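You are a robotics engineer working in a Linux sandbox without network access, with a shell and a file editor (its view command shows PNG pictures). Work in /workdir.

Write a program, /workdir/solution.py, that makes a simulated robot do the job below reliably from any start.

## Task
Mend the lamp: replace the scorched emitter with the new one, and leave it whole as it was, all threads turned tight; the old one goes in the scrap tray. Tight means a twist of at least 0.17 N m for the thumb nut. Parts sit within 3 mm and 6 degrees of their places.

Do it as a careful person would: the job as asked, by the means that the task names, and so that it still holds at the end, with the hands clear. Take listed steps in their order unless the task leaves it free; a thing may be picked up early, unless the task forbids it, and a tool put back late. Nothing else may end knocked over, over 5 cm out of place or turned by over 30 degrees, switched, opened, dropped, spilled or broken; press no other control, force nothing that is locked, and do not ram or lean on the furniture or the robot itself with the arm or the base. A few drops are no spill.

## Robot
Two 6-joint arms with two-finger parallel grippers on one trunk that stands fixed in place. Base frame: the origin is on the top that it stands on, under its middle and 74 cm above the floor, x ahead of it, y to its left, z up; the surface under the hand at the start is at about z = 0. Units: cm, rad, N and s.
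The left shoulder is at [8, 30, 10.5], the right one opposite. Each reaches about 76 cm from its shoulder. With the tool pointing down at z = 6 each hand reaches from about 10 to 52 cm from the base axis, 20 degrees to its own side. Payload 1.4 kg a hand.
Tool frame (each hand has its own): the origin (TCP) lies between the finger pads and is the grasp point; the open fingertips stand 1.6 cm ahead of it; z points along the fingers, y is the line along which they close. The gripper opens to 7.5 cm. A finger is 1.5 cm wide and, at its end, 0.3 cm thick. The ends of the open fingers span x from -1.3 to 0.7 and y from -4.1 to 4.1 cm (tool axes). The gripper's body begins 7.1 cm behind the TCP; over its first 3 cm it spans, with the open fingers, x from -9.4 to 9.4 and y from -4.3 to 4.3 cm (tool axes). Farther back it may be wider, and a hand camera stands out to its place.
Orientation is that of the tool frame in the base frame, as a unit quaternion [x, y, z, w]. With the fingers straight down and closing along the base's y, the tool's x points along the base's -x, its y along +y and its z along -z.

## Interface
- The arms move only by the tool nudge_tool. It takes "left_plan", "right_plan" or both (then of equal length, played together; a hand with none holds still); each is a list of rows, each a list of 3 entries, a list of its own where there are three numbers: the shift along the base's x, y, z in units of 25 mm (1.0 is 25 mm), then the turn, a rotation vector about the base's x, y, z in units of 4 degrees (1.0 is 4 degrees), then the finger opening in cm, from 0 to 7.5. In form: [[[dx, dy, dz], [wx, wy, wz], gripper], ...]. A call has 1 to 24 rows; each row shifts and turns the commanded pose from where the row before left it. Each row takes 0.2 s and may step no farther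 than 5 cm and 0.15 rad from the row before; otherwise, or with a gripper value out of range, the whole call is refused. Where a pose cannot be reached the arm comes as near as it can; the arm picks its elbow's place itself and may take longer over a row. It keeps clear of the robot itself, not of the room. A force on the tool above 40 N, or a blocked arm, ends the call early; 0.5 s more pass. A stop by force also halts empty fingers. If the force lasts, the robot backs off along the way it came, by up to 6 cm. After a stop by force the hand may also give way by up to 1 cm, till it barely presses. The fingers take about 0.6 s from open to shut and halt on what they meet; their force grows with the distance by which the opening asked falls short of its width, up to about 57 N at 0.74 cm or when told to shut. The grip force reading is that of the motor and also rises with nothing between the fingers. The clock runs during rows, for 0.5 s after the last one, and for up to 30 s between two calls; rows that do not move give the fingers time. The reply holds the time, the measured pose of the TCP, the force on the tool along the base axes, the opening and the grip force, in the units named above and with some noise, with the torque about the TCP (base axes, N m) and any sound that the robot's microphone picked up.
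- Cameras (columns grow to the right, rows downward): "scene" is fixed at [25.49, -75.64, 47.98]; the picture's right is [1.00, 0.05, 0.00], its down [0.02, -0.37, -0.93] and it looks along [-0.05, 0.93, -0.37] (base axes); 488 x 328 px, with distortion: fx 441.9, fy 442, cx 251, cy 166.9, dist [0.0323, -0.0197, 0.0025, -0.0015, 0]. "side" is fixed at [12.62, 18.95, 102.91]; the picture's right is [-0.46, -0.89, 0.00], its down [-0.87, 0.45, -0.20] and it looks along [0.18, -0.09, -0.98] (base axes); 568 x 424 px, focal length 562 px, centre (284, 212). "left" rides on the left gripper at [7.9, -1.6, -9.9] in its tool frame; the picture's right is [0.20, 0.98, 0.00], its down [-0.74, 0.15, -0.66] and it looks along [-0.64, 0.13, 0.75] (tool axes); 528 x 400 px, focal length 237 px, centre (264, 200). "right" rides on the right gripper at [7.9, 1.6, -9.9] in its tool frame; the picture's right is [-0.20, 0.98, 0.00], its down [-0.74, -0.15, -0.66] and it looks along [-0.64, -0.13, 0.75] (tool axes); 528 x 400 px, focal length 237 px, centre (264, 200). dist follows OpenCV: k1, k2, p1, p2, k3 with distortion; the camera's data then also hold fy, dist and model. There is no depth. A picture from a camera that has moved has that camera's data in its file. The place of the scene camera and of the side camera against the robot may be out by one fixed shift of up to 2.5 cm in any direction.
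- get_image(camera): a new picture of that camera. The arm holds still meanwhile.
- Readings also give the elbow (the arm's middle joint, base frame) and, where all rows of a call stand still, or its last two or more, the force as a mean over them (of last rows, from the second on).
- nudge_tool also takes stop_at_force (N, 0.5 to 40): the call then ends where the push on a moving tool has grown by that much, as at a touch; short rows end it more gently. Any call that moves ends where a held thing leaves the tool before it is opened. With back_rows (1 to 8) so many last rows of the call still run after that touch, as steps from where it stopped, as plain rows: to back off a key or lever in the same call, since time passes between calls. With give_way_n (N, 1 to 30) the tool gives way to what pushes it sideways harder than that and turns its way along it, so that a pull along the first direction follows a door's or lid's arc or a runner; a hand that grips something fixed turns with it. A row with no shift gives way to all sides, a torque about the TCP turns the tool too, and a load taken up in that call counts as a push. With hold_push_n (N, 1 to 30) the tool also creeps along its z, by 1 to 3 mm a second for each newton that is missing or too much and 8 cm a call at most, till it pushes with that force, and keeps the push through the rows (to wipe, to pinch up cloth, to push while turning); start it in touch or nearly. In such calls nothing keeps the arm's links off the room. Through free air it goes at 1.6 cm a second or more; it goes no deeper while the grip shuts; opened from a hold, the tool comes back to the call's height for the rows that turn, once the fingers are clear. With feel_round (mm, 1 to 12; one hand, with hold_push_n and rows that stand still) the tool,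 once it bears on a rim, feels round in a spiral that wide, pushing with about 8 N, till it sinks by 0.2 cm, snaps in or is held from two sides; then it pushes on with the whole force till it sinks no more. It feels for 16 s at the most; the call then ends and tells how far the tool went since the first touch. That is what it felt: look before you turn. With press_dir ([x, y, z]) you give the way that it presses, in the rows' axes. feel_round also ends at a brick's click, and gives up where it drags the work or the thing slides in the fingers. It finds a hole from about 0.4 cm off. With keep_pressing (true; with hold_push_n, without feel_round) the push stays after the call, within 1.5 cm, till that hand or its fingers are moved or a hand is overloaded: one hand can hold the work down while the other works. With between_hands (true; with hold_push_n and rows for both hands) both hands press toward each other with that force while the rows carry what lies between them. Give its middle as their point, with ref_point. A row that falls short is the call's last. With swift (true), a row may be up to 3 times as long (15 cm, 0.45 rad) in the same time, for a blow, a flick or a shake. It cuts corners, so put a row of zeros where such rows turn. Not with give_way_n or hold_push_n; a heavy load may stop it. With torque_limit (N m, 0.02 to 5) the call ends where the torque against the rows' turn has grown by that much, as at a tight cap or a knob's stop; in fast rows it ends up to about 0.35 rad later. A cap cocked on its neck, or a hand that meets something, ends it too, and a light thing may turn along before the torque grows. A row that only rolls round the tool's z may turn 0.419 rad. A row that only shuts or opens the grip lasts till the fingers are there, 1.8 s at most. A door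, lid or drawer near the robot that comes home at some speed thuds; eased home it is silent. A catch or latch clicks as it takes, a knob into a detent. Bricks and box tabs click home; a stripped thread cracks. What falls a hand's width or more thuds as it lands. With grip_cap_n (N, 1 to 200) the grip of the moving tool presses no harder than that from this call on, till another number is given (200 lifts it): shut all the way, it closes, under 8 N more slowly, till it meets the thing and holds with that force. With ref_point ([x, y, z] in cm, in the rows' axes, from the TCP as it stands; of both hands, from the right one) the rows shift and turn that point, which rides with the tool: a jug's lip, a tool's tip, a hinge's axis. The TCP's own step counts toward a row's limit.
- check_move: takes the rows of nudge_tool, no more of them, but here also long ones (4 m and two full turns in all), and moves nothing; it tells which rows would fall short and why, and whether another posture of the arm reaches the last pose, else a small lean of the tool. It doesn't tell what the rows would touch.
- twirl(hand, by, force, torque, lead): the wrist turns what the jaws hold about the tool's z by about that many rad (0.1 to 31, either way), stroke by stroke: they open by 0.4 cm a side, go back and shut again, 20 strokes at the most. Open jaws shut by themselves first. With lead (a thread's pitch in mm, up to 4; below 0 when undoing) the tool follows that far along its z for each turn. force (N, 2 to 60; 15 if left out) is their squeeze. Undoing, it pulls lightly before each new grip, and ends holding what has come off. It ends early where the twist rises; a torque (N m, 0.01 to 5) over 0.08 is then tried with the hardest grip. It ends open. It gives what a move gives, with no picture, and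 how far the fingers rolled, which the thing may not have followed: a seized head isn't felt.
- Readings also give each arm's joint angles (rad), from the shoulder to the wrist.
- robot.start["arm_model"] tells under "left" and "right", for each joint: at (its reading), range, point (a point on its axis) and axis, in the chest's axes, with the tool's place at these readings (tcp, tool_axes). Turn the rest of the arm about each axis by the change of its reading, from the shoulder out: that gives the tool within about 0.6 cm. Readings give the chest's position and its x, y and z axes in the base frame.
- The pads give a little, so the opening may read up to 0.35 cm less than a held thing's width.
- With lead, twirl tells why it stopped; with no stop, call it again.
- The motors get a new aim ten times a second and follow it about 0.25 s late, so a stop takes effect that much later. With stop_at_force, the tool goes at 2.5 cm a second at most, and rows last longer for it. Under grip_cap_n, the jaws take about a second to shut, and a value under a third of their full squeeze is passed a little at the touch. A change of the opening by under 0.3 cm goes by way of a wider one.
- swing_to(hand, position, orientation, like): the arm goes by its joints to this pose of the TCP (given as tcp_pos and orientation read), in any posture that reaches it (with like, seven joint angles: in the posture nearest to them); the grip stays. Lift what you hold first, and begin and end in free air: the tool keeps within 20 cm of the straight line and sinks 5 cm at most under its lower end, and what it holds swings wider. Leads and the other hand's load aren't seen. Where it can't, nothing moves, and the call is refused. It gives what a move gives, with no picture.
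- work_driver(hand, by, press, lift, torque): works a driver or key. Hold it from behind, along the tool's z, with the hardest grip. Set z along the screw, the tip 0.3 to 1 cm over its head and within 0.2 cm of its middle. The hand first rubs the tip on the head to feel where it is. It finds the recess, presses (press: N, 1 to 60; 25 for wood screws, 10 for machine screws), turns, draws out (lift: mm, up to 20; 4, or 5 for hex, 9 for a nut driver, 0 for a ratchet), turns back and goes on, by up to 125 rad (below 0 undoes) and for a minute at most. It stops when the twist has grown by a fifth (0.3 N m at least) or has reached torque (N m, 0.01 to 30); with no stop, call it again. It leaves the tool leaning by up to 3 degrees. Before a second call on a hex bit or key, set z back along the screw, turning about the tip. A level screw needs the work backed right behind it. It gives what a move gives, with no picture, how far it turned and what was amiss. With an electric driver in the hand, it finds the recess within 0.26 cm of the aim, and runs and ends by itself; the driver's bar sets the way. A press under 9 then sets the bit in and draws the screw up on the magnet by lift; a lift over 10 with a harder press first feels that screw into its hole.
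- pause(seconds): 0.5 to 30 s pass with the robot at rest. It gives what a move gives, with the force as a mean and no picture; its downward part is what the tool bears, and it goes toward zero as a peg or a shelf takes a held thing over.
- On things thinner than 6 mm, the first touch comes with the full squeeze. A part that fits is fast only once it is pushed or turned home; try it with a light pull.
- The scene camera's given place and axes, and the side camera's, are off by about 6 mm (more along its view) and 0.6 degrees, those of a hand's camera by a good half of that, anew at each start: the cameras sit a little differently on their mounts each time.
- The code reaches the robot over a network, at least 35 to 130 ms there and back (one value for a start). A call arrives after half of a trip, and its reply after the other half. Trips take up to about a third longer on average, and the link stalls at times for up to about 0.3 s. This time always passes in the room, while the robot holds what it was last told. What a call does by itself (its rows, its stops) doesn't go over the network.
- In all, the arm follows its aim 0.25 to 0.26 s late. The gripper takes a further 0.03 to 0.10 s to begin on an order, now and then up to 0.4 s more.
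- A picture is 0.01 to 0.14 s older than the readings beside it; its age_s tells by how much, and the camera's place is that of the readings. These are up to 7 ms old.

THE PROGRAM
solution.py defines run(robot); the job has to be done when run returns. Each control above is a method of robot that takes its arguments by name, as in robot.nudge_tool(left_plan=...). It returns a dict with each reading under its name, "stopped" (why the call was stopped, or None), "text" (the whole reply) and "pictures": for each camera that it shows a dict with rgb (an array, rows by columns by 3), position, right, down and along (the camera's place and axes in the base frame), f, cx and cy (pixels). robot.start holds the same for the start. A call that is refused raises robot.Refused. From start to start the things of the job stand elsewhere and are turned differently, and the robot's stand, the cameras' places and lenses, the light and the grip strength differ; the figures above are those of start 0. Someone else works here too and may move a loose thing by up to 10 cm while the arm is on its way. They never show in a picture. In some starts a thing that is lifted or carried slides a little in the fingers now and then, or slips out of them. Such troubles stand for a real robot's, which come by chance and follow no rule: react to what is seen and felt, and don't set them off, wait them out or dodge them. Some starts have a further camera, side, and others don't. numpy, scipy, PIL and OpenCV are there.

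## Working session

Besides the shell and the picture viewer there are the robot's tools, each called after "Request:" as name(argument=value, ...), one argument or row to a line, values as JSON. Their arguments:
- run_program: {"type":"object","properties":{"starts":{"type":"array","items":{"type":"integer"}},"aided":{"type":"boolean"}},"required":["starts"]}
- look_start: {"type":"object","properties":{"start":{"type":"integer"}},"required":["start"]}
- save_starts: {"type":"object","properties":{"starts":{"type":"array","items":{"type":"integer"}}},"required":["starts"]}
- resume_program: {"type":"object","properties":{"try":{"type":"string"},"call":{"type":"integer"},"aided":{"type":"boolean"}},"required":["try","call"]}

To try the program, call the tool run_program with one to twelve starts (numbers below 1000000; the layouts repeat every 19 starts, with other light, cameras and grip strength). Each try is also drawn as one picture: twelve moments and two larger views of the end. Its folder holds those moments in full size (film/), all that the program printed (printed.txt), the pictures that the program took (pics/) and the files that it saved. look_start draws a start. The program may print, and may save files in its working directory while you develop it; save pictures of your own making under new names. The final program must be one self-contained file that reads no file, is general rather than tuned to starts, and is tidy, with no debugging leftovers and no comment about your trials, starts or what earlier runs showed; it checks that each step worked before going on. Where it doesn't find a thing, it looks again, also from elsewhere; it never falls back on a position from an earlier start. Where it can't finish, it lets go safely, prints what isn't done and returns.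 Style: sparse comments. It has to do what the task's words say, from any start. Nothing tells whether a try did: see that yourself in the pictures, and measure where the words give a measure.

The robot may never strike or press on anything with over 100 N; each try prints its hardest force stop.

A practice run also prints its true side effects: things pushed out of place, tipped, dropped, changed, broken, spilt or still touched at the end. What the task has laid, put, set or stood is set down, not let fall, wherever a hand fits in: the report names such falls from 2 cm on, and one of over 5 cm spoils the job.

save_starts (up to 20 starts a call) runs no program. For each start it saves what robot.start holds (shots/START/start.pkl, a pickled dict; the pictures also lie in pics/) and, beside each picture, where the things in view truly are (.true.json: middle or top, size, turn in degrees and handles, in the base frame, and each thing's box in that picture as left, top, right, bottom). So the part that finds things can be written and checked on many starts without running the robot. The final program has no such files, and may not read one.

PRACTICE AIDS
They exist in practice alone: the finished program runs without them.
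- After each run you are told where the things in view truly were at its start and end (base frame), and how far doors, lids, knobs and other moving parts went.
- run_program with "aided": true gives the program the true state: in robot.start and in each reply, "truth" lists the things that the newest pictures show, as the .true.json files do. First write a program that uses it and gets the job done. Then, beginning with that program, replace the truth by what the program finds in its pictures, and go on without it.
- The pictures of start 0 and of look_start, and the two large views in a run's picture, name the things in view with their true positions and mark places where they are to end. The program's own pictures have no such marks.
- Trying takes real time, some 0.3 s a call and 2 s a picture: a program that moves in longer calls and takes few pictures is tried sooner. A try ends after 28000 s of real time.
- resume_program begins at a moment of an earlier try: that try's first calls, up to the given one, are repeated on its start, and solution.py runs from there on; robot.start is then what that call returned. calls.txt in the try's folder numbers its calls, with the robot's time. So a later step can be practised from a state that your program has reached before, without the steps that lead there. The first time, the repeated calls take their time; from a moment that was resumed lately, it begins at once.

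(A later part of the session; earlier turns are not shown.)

View /workdir/pics/o.png

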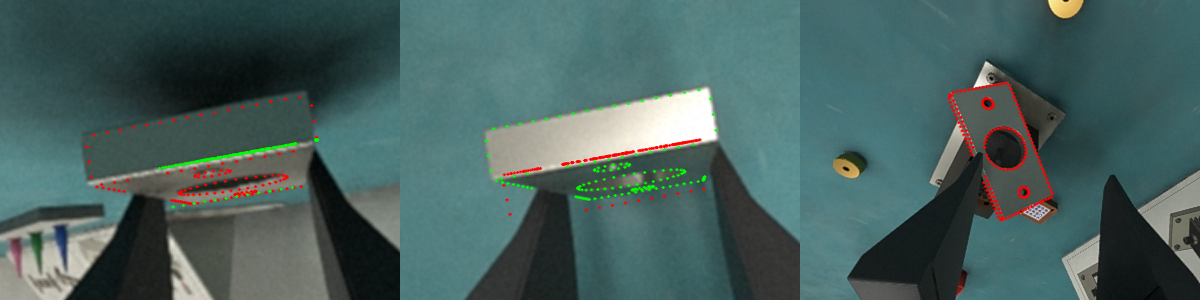

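```bash
cd /workdir && wc -l src/*.py && cat build.sh && cat logw.py && cat src/f_hand.py
```

```text
   140 src/a_geom.py
   293 src/b_vision.py
   122 src/c_models.py
   122 src/c_view.py
   184 src/d_arm.py
   247 src/e_bench.py
   166 src/f_hand.py
   603 src/g_job.py
   237 src/h_nuts.py
  2114 total
#!/bin/bash
# build.sh body.py : sources + logger + test body
cd /workdir; cat src/*.py logw.py $1 > solution.py
import zlib
class Logged:
    n=0;t=0
    def __init__(s,r):
        s._r=r;s.start=r.start;s.Refused=r.Refused;s.f=open('log.pkl','wb');s._w('start',{},r.start)
    def _w(s,n,k,o):
        import pickle
        o=dict(o);o['pictures']={c:{**p,'rgb':cv2.imencode('.png',p['rgb'])[1].tobytes()} for c,p in o.get('pictures',{}).items()}
        o['state']=_state()
        pickle.dump((n,k,o),s.f);s.f.flush()
    def __getattr__(s,n):
        def f(**k):
            o=getattr(s._r,n)(**k);s._w(n,k,o);Logged.n+=1;Logged.t=o.get('time_s',Logged.t)
            if n!='get_image' and extra(o)[1:]: LOG('SAYS',extra(o)[1:])
            if Logged.t>LIMIT: raise KeyboardInterrupt('too long')
            return o
        return f
_out=[];_hands=[];LIMIT=2500
def _state():
    if not _hands: return None
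    b=_hands[0].bench
    return dict(things=[(t.pose,t.grip,t.lost) for t in b.things],hands={h.name:(h.mount,h.usual_bias,h.bias,b.things.index(h.held) if h.held else None,h.opening) for h in _hands},bare=np.packbits(b.bare),fences=zlib.compress(b.fences.astype(np.uint8).tobytes()),flags=[(t.mounted,t.settled) for t in b.things],seen=np.packbits(b.seen))
def P(*x):
    if not _out: _out.append(open('out.txt','w'));np.set_printoptions(precision=2,suppress=True,linewidth=200,legacy='1.25')
    print(*x,file=_out[0],flush=True)
def LOG(*x): P(Logged.n,round(Logged.t),*x)
def WHY():
    import sys,traceback
    e=sys.exc_info()[1]
    return e if isinstance(e,Trouble) else 'BUG '+traceback.format_exc()
def extra(o): return [l for l in o['text'].split('\n') if not l.startswith(('left_','right_','chest','head pan','stops so','left joints','right joints'))]
_init=Hand.__init__
def _init2(s,*a):
    _init(s,*a);_hands.append(s)
Hand.__init__=_init2
_run=run
def run(robot):
    import traceback,time
    try: _run(Logged(robot))
    except BaseException: P(traceback.format_exc());print('FAILED',traceback.format_exc()[-150:])
    P('cpu',time.process_time())


# ---------------------------------------------------------------- a hand that sees

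class Hand(Arm):
    """The joint readings are off by a bias, which pictures of things of known pose reveal."""

    def __init__(self, robot, name, bench):
        super().__init__(robot, name)
        self.bench, self.held = bench, None
        self.told_mount, self.finger_shots = self.mount, []
        self.usual_bias = np.zeros(6)
        self.study_fingers(robot.start['pictures'][name])

    def study_fingers(self, data):
        self.finger_shots.append((Picture(data), self.gap))
        self.mount = find_mount(self.finger_shots, self.told_mount, self.side).T

    def send(self, commands, opening=None, **options):
        reply = super().send(commands, opening, **options)
        if self.held:
            part, part.pose = self.held, self.tool() @ inv(self.held.grip)
            if self.gap < self.opening + 0.2 or 'left the tool' in (reply['stopped'] or ''):
                self.held, part.lost = None, True
                raise Trouble(f'the {part.name} slipped out')
        if reply['stopped']:
            raise Trouble(reply['stopped'])
        return reply

    def look(self, study=False):
        data = self.robot.get_image(camera=self.name)['pictures'][self.name]
        if study:
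            self.study_fingers(data)
        self.bias = self.usual_bias
        view = View(data, self.mount, self.gap, self.q, self.tool())
        if self.held:
            self.check_grip(view)
        return view

    def hold(self, part, grip):
        """grip is the tool's pose in the part's frame. A nut, being round, is taken to face as the hand does."""
        self.held, part.grip = part, flat(0, 0, 0, -heading_of(grip)) @ grip if part.model is NUT else grip
        part.pose, part.mounted, part.settled = self.tool() @ inv(part.grip), False, False
        part.mirages, part.fumbles = [], []

    def check_grip(self, view):
        """Measures where the held part sits in the fingers."""
        part, prior = self.held, self.mount @ inv(self.held.grip)
        others = self.bench.others(view, part)
        first = fit = view.locate(part.model, prior, springs(0.3, 0.04), others)

        def merit(one):
            return view.merit(part.model, one, others) + 6 * (one is first)
        if fit.support < 0.55 or view.likeness(part.model, fit.T, others)[0] < 0.65:
            slides = RANDOM.normal(size=(4000, 6)) * (0.6, 0.1, 0.6, 0.04, 0.4, 0.04)
            middle = inv(part.grip) @ pose(part.model.middle)
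            guesses = self.tool() @ poses(middle[:3, 3] + slides[:, :3], Rotation.from_rotvec(slides[:, 3:]).as_matrix() @ middle[:3, :3])
            fits = [view.refine(part.model, T, T, springs(0.3, 0.04), others) for T in view.climb(part.model, guesses, LOOSE / 2)]
            fit = max([fit] + fits, key=merit)
        if part.model is NUT and view.clutter(NUT, fit.T, others) > 0.3:
            fit = max(fit, view.locate(NUT, part.twins(prior)[0], springs(0.3, 0.04), others), key=merit)
        self.hold(part, inv(fit.T) @ self.mount)

    def anchor(self, T):
        """Takes the bias under which the tool has the pose T."""
        q = self.solve(T, self.q)
        if q is not None:
            self.bias = self.bias + q - self.q
        if self.held:
            self.held.pose = self.tool() @ inv(self.held.grip)

    def look_at_lamp(self):
        bench, view = self.bench, self.look()
        model, mounted = BODY, [thing for thing in bench.known() if thing.mounted]
        for thing in mounted:
            model = model.plus(thing.model, inv(bench.lamp.pose) @ thing.pose)
        fit = view.locate(model, view.world @ bench.lamp.pose, springs(0.15, (0.002, 0.002, 0.004)),
                          bench.others(view, bench.lamp, *mounted))
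        LOG('lamp', round(fit.support, 2), round(fit.count), twist_of(inv(view.world @ bench.lamp.pose) @ fit.T) / (1, 1, 1, DEG, DEG, DEG))
        if fit.support < 0.4:
            raise Trouble('the lamp is out of sight')
        self.anchor(bench.lamp.pose @ inv(fit.T) @ self.mount)
        view.world = self.mount @ inv(self.tool())
        return view

    def calibrate(self, sightings, lamp):
        """Fits the bias and the lamp's pose to (joint readings, fit of the lamp) pairs."""
        floor = np.linalg.inv(springs(0.04, 0.003))
        weights = [np.linalg.cholesky(np.linalg.inv(4 * fit.cov + floor)).T for _, fit in sightings]

        def misses(x):
            return np.concatenate([x[:6] / 0.05] + [
                weight @ twist_of(inv(fit.T) @ self.mount @ inv(self.forward(q + x[:6])) @ flat(x[6], x[7], 0, x[8]))
                for (q, fit), weight in zip(sightings, weights)])
        x = least_squares(misses, np.r_[self.usual_bias, lamp[:2, 3], yaw_of(lamp)], loss='soft_l1', x_scale='jac').x
        self.bias = self.usual_bias = x[:6]
        LOG('calibrate', x[:6] / DEG, x[6:], abs(misses(x)[6:]).reshape(-1, 6).max(axis=1))
        return flat(x[6], x[7], 0, x[8])

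    def post(self, inward, radius, height, lean=0.0):
        bearing = -self.side * inward
        return downward((*(self.foot + radius * toward(bearing)), height), bearing, lean)

    def facing(self, place, turn, back, height, lean=0.0):
        heading = self.bearing(place) + turn
        return downward((*(place[:2] - back * toward(heading)), height), heading, lean)

    def reaches(self, *places):
        return all(self.room(self.solve(T)) > 0.06 for T in places)

    def slack(self, T, opening, *but):
        """By how much the gripper clears everything, less an allowance that grows from the fingertips back."""
        points = gripper_points(opening)
        return (self.bench.clearance(apply(T, points), *but) - np.minimum(0.12 + 0.1 * (TIP - points[:, 2]), 0.6)).min()

    def eased(self, T):
        """T turned as far as the wrist's range calls for, or None."""
        S = T
        for _ in range(8):
            q = self.solve(S)
            if q is None or norm(twist_of(inv(T) @ S)) > 0.32:
                break
            if self.room(q) > 0.02:
                return S
            S = pose(T[:3, 3], self.forward(np.clip(q, *(self.limits + (0.05, -0.05)).T) + self.bias)[:3, :3])
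        return None

    def route(self, stops, opening):
        """Poses through the stops, each raised as far as it takes to pass over things, or None."""
        points = gripper_points(max(opening, self.gap))
        if self.held:
            points = np.vstack([points, apply(inv(self.held.grip), np.vstack([self.held.model.outline, self.held.model.specks[::3, :3]]))])
        points = points[self.bench.clearance(apply(raised(stops[0], 12), points), self.held) > 1.6]
        line = stops[:1] + [T for A, B in zip(stops, stops[1:]) for T in self.between(A, B, 2.5)]
        heights = []
        for T in line:
            lifts = (lift for lift in np.arange(0, 16, 0.4) if self.bench.clearance(apply(raised(T, lift), points), self.held).min() > 1.6)
            heights.append(T[2, 3] + next(lifts, 99))
        path = [self.eased(raised(T, max(heights[max(i - 1, 0):i + 2]) - T[2, 3])) for i, T in enumerate(line)]
        return None if any(T is None for T in path) else path

    def way_to(self, goal, opening):
        start = self.tool()
        detours = [[]]
        for radius, ends in itertools.product((None, 22, 30), ([goal], [start], [start, goal])):
            detours.append([self.post(-self.side * self.bearing(T[:3, 3]), radius or norm(T[:2, 3] - self.foot), 12) for T in ends])
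        detours += [[self.post(inward, 28, 12)] for inward in (0.5, 0)]
        return next(filter(None, (self.route([start, *stops, goal], opening) for stops in detours)), None)

    def travel(self, goal, opening=None):
        path = self.way_to(goal, opening or 0)
        if not path:
            raise Trouble('there is no clear way')
        self.move(*path, goal, opening=opening)

    def look_from(self, goal):
        """A view from the goal or from as near above it as is free, or None."""
        opening = None if self.held else 7.5
        path = self.way_to(goal, opening or 0)
        if not path:
            return None
        self.move(*path, opening=opening)
        return self.look()

    def park(self):
        self.move(self.post(-0.45, 22, 15))
```

```bash
cd /workdir && cat src/c_view.py && cat y69.py && echo ---- && cat y61.py && echo ---- && cat dev.py
```

```text
# ---------------------------------------------------------------- finding things in a hand camera's picture

def colour_masks(rgb, fingers):
    """The camera's colour cast is taken out roughly by the grey fingers, then by the teal table."""
    r, g, b = np.log(cv2.GaussianBlur(rgb, (0, 0), 1.0) + 6).transpose(2, 0, 1)
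    u, v, light = r - g, b - g, np.exp(g)
    u, v = u - np.median(u[fingers]) - 0.07, v - np.median(v[fingers]) - 0.04
    teal = (u < -0.22) & (abs(v) < 0.25) & (light > 45)
    if teal.mean() > 0.05:
        u, v = u - np.median(u[teal]) - 0.44, v - np.median(v[teal])
    table = (u < -0.22) & (abs(v) < 0.17) & (light > 40)
    red = (u > 0.45) & (v > -0.35 * u)
    # Brass that mirrors the table looks green.
    warm = ((u - v > 0.3) & (v < -0.15) | (v < -0.28)) & ~red
    grey = ~table & ~red & ~warm & (light > 45)
    warm |= (light > 150) & (cv2.morphologyEx(warm.astype(np.uint8), cv2.MORPH_CLOSE, disc(7)) > 0)
    return np.array([table, ~table, red, warm, grey, grey & (light > 60), ~table & ~red & (light < 110), light < 40])


class View(Picture):
    """A hand camera's picture, taken at the joint readings q. world is the base's pose in the camera's frame."""

    def __init__(self, data, mount, gap, q, tool):
        super().__init__(data)
        self.shot, self.world = (data, gap, q), mount @ inv(tool)
        self.blind = self.shadow([apply(mount, hull) for hull in finger_hulls(gap) + [PALM]], 5)
        self.blind[[0, -1]] = self.blind[:, [0, -1]] = 1
        self.colours = colour_masks(self.rgb, self.blind > 0) & (self.blind == 0)
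        self.moot = self.blind > 0
        for gradient in self.rough:
            gradient[self.blind > 0] = 0

    def matches(self, specks, T):
        """The specks' places, how well each has its colour, and how squarely it is seen. Upright faces may mirror the table."""
        turn = np.swapaxes(T[..., :3, :3], -1, -2)
        points, normals = specks[..., :3] @ turn + T[..., None, :3, 3], specks[..., 3:6] @ turn
        rays, up = unit(points), self.world[:3, 2]
        square = abs((rays * normals).sum(axis=-1))
        mirrors = rays @ up + 2 * square * (normals @ up) < 0
        return points, np.maximum(self.colours[(specks[..., 6].astype(int),) + self.pixels(points)], 0.5 * mirrors), square + 0.1

    def likeness(self, model, T, others=()):
        """The share of the model's open specks that have their colour, and the share of its near side that is open."""
        points, matches, weights = self.matches(model.specks[~model.hides(inv(T)[:3, 3], model.specks[:, :3])], T)
        keep = self.open_to_view(points, others)
        matches = np.maximum(matches, 0.4 * (self.moot | self.colours[BLACK])[self.pixels(points)])
        return matches @ (weights * keep) / max(weights @ keep, 1), keep.mean()

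    def clutter(self, model, T, others=()):
        """The share of the model's plain faces in which the picture has edges."""
        points = apply(T, model.blanks[~model.hides(inv(T)[:3, 3], model.blanks)])
        rows, keep = self.visible(model, T)
        amid = (cdist(self.project(points), self.project(apply(T, rows[keep, :3]))) > 2.5).all(axis=1)
        at = self.pixels(points[amid & self.open_to_view(points, others)])
        edges = np.hypot(norm(self.gx[at]), norm(self.gy[at])) > 0.06 * (norm(self.rgb[at]) + 30)
        return edges.sum() / (len(edges) + 5)

    def spill(self, model, T):
        """The share of a band round the model that has its colour too."""
        band = self.shadow([apply(T, model.outline)], 17) > self.shadow([apply(T, model.outline)], 7)
        return (self.colours[model.colour] & band).sum() / (band.sum() + 1)

    def merit(self, model, fit, others):
        looks = self.likeness(model, fit.T, others)[0] - self.spill(model, fit.T)
        return fit.score + 60 * looks - 50 * self.clutter(model, fit.T, others)

    def glass_on_top(self, T):
        """The frame's bore mirrors the table, and looks as blue as that only through the window's glass."""
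        far = -unit(inv(T)[:3, 3] * (1, 1, 0))
        wall = [1.5 * rot(angle * Z) @ far + z * Z for angle in np.linspace(-0.7, 0.7, 40) for z in (0.4, 0.5, 0.6, 0.7)]
        ratio = (self.rgb[self.pixels(apply(T, wall))].mean(axis=0) + 4) / (np.median(self.rgb[self.colours[TABLE]], axis=0) + 4)
        LOG('SAYS glass', np.log(ratio[2] / ratio[1]))
        return ratio[2] > 0.955 * ratio[1]

    def rate(self, model, places, edges=True):
        ratings = []
        for part in np.array_split(places, 1 + len(places) // 800):
            rows, specks = model.shown(part)
            points, matches, weights = self.matches(specks, part)
            rating = np.average(np.maximum(matches, 0.6 * self.moot[self.pixels(points)]), axis=1, weights=weights)
            ratings.append(rating + self.scores(rows, part) if edges else rating)
        return np.concatenate(ratings)

    def climb(self, model, middles, free, count=192):
        """From many guesses at the pose of the model's middle in the base frame to its few best poses in the camera's."""
        if not len(middles):
            return []

        def placed(guesses):
            return (self.world @ guesses @ pose(-model.middle)).astype(np.float32)

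        def best(guesses, ratings, n):
            # Neighbours of a better guess come later, so that several places stay in the running.
            guesses, crowd, ranks = guesses[np.argsort(-ratings)[:40 * n]], collections.Counter(), []
            for i, cell in enumerate(map(tuple, np.c_[guesses[:, :3, 3] / model.radius, guesses[:, :3, 2]].round())):
                crowd[cell] += 1
                ranks.append((i + n / 2) * crowd[cell])
            return guesses[np.argsort(ranks)[:n]]
        middles = best(middles, self.rate(model, placed(middles), edges=False), count)
        spread = np.r_[[0.25 + 0.05 * model.radius] * 3, [0.16] * 3] * free
        for _ in range(8):
            n = len(middles)
            nudges = RANDOM.normal(size=(n, 8 + 12 * count // n, 6)) * spread
            nudges[:, 0] = 0
            turns = Rotation.from_rotvec(nudges[..., 3:].reshape(-1, 3)).as_matrix().reshape(n, -1, 3, 3)
            young = poses(middles[:, None, :3, 3] + nudges[..., :3], turns @ middles[:, None, :3, :3])
            ratings = self.rate(model, placed(young)).reshape(n, -1)
            middles = young.reshape(n, -1, 4, 4)[np.arange(n), ratings.argmax(axis=1)]
            middles, spread = best(middles, ratings.max(axis=1), max(8, int(0.6 * n))), 0.75 * spread
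        return [pose(T[:3, 3], Rotation.from_matrix(T[:3, :3]).as_matrix()) for T in placed(middles)]


def lying(model, ground, ups, turns=24):
    """Poses of the model's middle for all these points of the ground, upward axes and turns."""
    guesses = []
    for up in ups:
        tipped = Rotation.align_vectors([Z, X], [up, np.cross(up, np.roll(up, 1))])[0].as_matrix()
        turned = np.array([rot(2 * np.pi * k / turns * Z) @ tipped for k in range(turns)])
        guesses.append(poses(ground[:, None] + ((model.middle - model.outline) @ up).max() * Z, turned))
    return np.concatenate(guesses)
from dev import *
np.set_printoptions(precision=2,suppress=True,legacy='1.25',linewidth=170)
import time
ims=[]
for run,ns in(('312',(307,309,311,313,315)),('318',(151,153,156,158,160))):
    R=Replay('035_start'+run)
    for n in ns:
        b,h,v=R.at(n);t=b.frame;t.lost=True;f=b.spot(t,v)
        print(run,n,f and (t.middle(),round(tilt_of(t.pose)/DEG),round(f.support,2),round(f.score)),[(x['centre'],x['tilt']) for x in R.L[n][2]['truth'] if x['name']=='window frame'])
        if f and f.score>80:
            if t.pose[2,2]<0: t.pose=t.pose@FRAME_FLIP
            VERB[0]=1;t0=time.process_time();print(Worker(h).choose_grip(t) is not None,time.process_time()-t0);VERB[0]=0
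R=Replay('035_start322')
for n in (496,498):
    b,h,v=R.at(n);g=h.held.grip;h.check_grip(v);print(twist_of(g@inv(h.held.grip)))
    ims.append(overlay(v,[(FRAME,h.mount@inv(g)),(FRAME,h.mount@inv(h.held.grip))],2,(200,150)))
R=Replay('035_start321');b,h,v=R.at(381,True);VERB[0]=1;t0=time.process_time();print(Worker(h).choose_grip(b.frame) is not None,time.process_time()-t0)
ims.append(overlay(v,[(FRAME,v.world@b.frame.pose)],1,(400,300)))
sheet(ims,3)
class Stop(Exception): pass
for run,n in(('035_start316',188),('035_start316',202),('035_start316',215),('035_start322',563)):
    R=Replay(run);b,h,v=R.at(n,1);w=Worker(h);part=h.held
    def tr(T,*a): print(run,n,T[:3,3],round(heading_of(T)-h.bearing(T[:3,3]),2),'tool',round(180-tilt_of(T)/DEG),'part',round(tilt_of(T@inv(part.grip))/DEG),h.way_to(T,0) is not None,round(time.process_time()-t0,1));raise Stop
    h.travel=tr;t0=time.process_time()
    try: w.set_aside()
    except Stop: pass
----
from dev import *
np.set_printoptions(precision=2,suppress=True,legacy='1.25',linewidth=170)
ims=[]
for run,n in ((300,246),(301,256),(302,216),(303,255),(306,251),(306,345),(300,461),(303,455)):
    R=Replay(f'033_start{run}');b,h,v=R.at(n);part=h.held;g0=part.grip.copy()
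    prior=h.mount@inv(g0);oth=b.others(v,part)
    fit=v.locate(part.model,prior,springs(.3,.04),oth)
    j=b.judge(part,v,fit,oth)
    h.check_grip(v);T=h.mount@inv(part.grip);f2=v.refine(part.model,T,T,springs(.3,.04),oth)
    print(run,n,round(fit.support,2),round(fit.score),round(j),twist_of(inv(prior)@fit.T)/(1,1,1,DEG,DEG,DEG),round(f2.support,2),round(f2.score),twist_of(inv(prior)@T)/(1,1,1,DEG,DEG,DEG),inv(prior)[:3,3])
    ims.append(overlay(v,[(part.model,prior),(part.model,T)],2,(180,150),label=f'{run} {n}'))
sheet(ims,4)
----
import glob,os
def LOG(*x):
    if VERB[0]: print(*x)
VERB=[0]
from util import *
for _f in sorted(glob.glob('/workdir/src/*.py')): exec(compile(open(_f).read(),_f,'exec'))
def overlay(pic,items,sc=3,crop=None,pad=15,label=''):
    im=cv2.resize(np.clip(pic.rgb,0,255).astype(np.uint8)[...,::-1],None,fx=sc,fy=sc,interpolation=cv2.INTER_CUBIC);U=[]
    cols=[(0,0,255),(0,255,0),(255,0,255),(0,255,255),(255,255,0)]
    for i,(m,T,*oth) in enumerate(items):
        rows,keep=pic.visible(m,T,*oth);uv=pic.project(apply(T,rows[keep,:3]));U.append(uv)
        for u in uv: cv2.circle(im,tuple(np.round(((u+0.5)*sc-0.5)*16).astype(int)),14,cols[i%5],-1,cv2.LINE_AA,4)
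    if crop is not None:
        U=np.vstack(U) if U else np.zeros((0,2))
        if len(crop)==2:
            c=(U.min(0)+U.max(0))/2 if len(U) else pic.size/2
            a=np.clip(c-np.array(crop)/2,0,pic.size-np.array(crop)).astype(int);crop=[*a,*(a+crop)]
        im=im[int(crop[1]*sc):int(crop[1]*sc)+int((crop[3]-crop[1])*sc),int(crop[0]*sc):int(crop[0]*sc)+int((crop[2]-crop[0])*sc)].copy()
    cv2.putText(im,label,(3,14),0,0.5,(0,255,255),1)
    return im
def sheet(ims,cols,name='/workdir/pics/o.png'):
    ims=list(ims)
    while len(ims)%cols: ims.append(ims[0]*0)
    cv2.imwrite(name,np.vstack([np.hstack(ims[i:i+cols]) for i in range(0,len(ims),cols)]))
def tool_of(o,h): return pose(o[h+'_tcp_pos'],Rotation.from_quat(o[h+'_orientation']).as_matrix())
def bundle(build,par,sig,views,blurs=(2,1.5,1,1,.7,.7,.5,.5,.5)):
    """views: dicts with pic,T,prior,K,arg,others"""
    names=list(par);x=np.array([par[n] for n in names],float);x0=x.copy();S=np.diag([1/sig.get(n,sig['*'])**2 for n in names])
    for blur in blurs:
        A=S.copy();b=-S@(x-x0);keepv=[];cache={}
        for v in views:
            for pic,arg,oth in v['s']:
                if arg not in cache: cache[arg]=[build(dict(zip(names,x+d)),arg) for d in np.vstack([0*x,1e-3*np.eye(len(x))])]
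            f=refine([(p,cache[a][0],o) for p,a,o in v['s']],v['T'],v['prior'],v['K'],(blur,));T=v['T']=f.T;v['fit']=f
            if f.support<v.get('min',0.1): continue
            acc=[]
            for pic,arg,oth in v['s']:
                ms=cache[arg];rows,keep=pic.visible(ms[0],T,oth);rows=rows[keep]
                if len(rows)<8: continue
                uv,n=pic.normals(rows,T);where,merit=pic.crossings(uv,n,np.ceil(2+2*blur))
                bel=merit*np.exp(-.5*(where/blur)**2);sh=bel/(bel.sum(1,keepdims=True)+.15)*rows[:,6:]/blur**2
                eye=inv(T)[:3,3]
                acc.append((sh.sum(1,keepdims=True),(sh*where).sum(1),pic.jacobian(rows,T,n),np.array([((pic.project(apply(T,m.samples(eye)[keep,:3]))-uv)*n).sum(1)/1e-3 for m in ms[1:]]).T))
            w,r,J,G=[np.concatenate(z) for z in zip(*acc)]
            H=np.linalg.inv(J.T@(J*w)+v['K']);C=G.T@(J*w)
            A+=G.T@(G*w)-C@H@C.T;b+=G.T@r-C@H@(J.T@r-v['K']@twist_of(inv(v['prior'])@T));keepv.append((v,H@C.T))
        d=np.linalg.solve(A,b);x+=d
        for v,M in keepv: v['T']=v['T']@step(-M@d)
    sd=np.sqrt(np.diag(np.linalg.inv(A)))
    print(' '.join(f'{n}={a:.3f}({s:.3f})' for n,a,s in zip(names,x,sd)))
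    return dict(zip(names,x))
def nominal(h):
    s=1 if h=='left' else -1
    return pose((7.9,-1.65*s,-10.0),Rotation.from_matrix(np.array([[.2*s,.98,0],[-.74,.152*s,-.657],[-.642,.132*s,.754]]).T).as_matrix())
if os.path.exists('/workdir/pics/o.png'): os.remove('/workdir/pics/o.png')
class Fake:
    def __init__(s,start): s.start=start
def views(run,hands=None):
    L=load(run);st=L[0][2];A={};out=[];last=st
    for i,(n,k,o) in enumerate(L):
        if n=='get_image':
            h=k['camera']
            if h not in('left','right') or (hands and h not in hands): continue
            if h not in A:
                a=A[h]=Arm(Fake(st),h);a.mount=find_mount([(Picture(st['pictures'][h]),a.gap)],a.mount,a.side).T
            a=A[h];a.read(last);out.append((i,a,lambda d=o['pictures'][h],a=a,g=a.gap,q=a.q:View(d,a.mount,g,q,a.forward(q+a.bias))))
        elif 'left_joint angles' in o: last=o
    return out
class Replay:
    """R=Replay(dir); R.at(n) -> (bench, hand, view) as they stood when call n (a get_image) returned"""
    def __init__(s,run):
        s.L=load(glob.glob(f'/workdir/runs/{run}*')[0],pics=False);st=s.L[0][2]
        for p in st['pictures'].values(): p['rgb']=s.dec(p)
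        s.bench=Bench();s.hands={};s.st=st;s.shots=[i for i,(n,k,o) in enumerate(s.L) if n=='get_image']
    def dec(s,p): return cv2.imdecode(np.frombuffer(p['rgb'],np.uint8),1)
    def at(s,n,after=False):
        _,k,o=s.L[n];name=k['camera'];b=s.bench
        if name not in s.hands:
            sf=Hand.study_fingers;Hand.study_fingers=lambda *a:0;s.hands[name]=Hand(Fake(s.st),name,b);Hand.study_fingers=sf
        h=s.hands[name];S=s.L[min(n+after,len(s.L)-1)][2]['state']
        h.read(next(x[2] for x in s.L[n::-1] if name+'_joint angles' in x[2]))
        for t,(t.pose,t.grip,t.lost) in zip(b.things,S['things']): t.mirages=[]
        h.mount,h.usual_bias,bias,held,h.opening=S['hands'][name];h.held=None if held is None else b.things[held];h.bias=bias if after else h.usual_bias
        for t,(t.mounted,t.settled) in zip(b.things,S.get('flags',[])): pass
        for a in {'bare','seen','fenced'}&set(S): setattr(b,a,np.unpackbits(S[a])[:len(CELLS)].reshape(MAP_SHAPE).astype(bool))
        if 'fences' in S: import zlib;b.fences=np.frombuffer(zlib.decompress(S['fences']),np.uint8).reshape(MAP_SHAPE).astype(float)
        elif not b.new.pose is None: b.fences=100.*getattr(b,'fenced',0*b.bare);b.fence(h.foot,FOOT_RADIUS,FOOT_HEIGHT);b.chart();b.mark_leaflet()
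        b.chart();d=dict(o['pictures'][name]);d['rgb']=s.dec(d);s.data=d
        if h.held: h.held.pose=h.tool()@inv(h.held.grip)
        return b,h,View(d,h.mount,h.gap,h.q,h.tool())
def commands(run):
    """per nudge call: (n, q before, joint commands per row (incl. SAG), q after)"""
    L=load(glob.glob(f'/workdir/runs/{run}*')[0],pics=False);st=L[0][2]
    for p in st['pictures'].values(): p['rgb']=cv2.imdecode(np.frombuffer(p['rgb'],np.uint8),1)
    name=[k['camera'] for n,k,o in L if n=='get_image'][-1];a=Arm(Fake(st),name);T=a.sent.copy();qc=a.q;out=[]
    for i,(n,k,o) in enumerate(L):
        q0=a.q
        if n=='swing_to': T=pose(k['position'],Rotation.from_quat(k['orientation']).as_matrix());a.read(o)
        if n=='nudge_tool' and name+'_plan' in k:
            C=[]
            for d,w,g in k[name+'_plan']:
                T=pose(T[:3,3]+2.5*np.array(d),rot(np.array(w)*4*DEG)@T[:3,:3]);s=a.solve(T,qc);qc=qc if s is None else s;C.append(qc)
            a.read(o);out.append((i,q0,np.array(C),a.q))
    return a,out
def chartpic(b,sc=5):
    im=np.zeros(MAP_SHAPE+(3,),np.uint8);im[...,2]=np.clip(b.heights*10,0,255);im[b.bare]=(90,90,0);im[~b.seen]=(120,0,60)
    im[(b.distance(CELLS+.3*Z,b.known())<0).reshape(MAP_SHAPE)]=(0,255,255)
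    im=cv2.resize(im[::-1,::-1],None,fx=sc,fy=sc,interpolation=0)
    for x in range(0,80,10): cv2.putText(im,str(x),(0,sc*(84-x)+4),0,.4,(255,255,255))
    for y in range(-80,90,20): cv2.putText(im,str(y),(sc*(89-y)-8,10),0,.4,(255,255,255))
    return im
```

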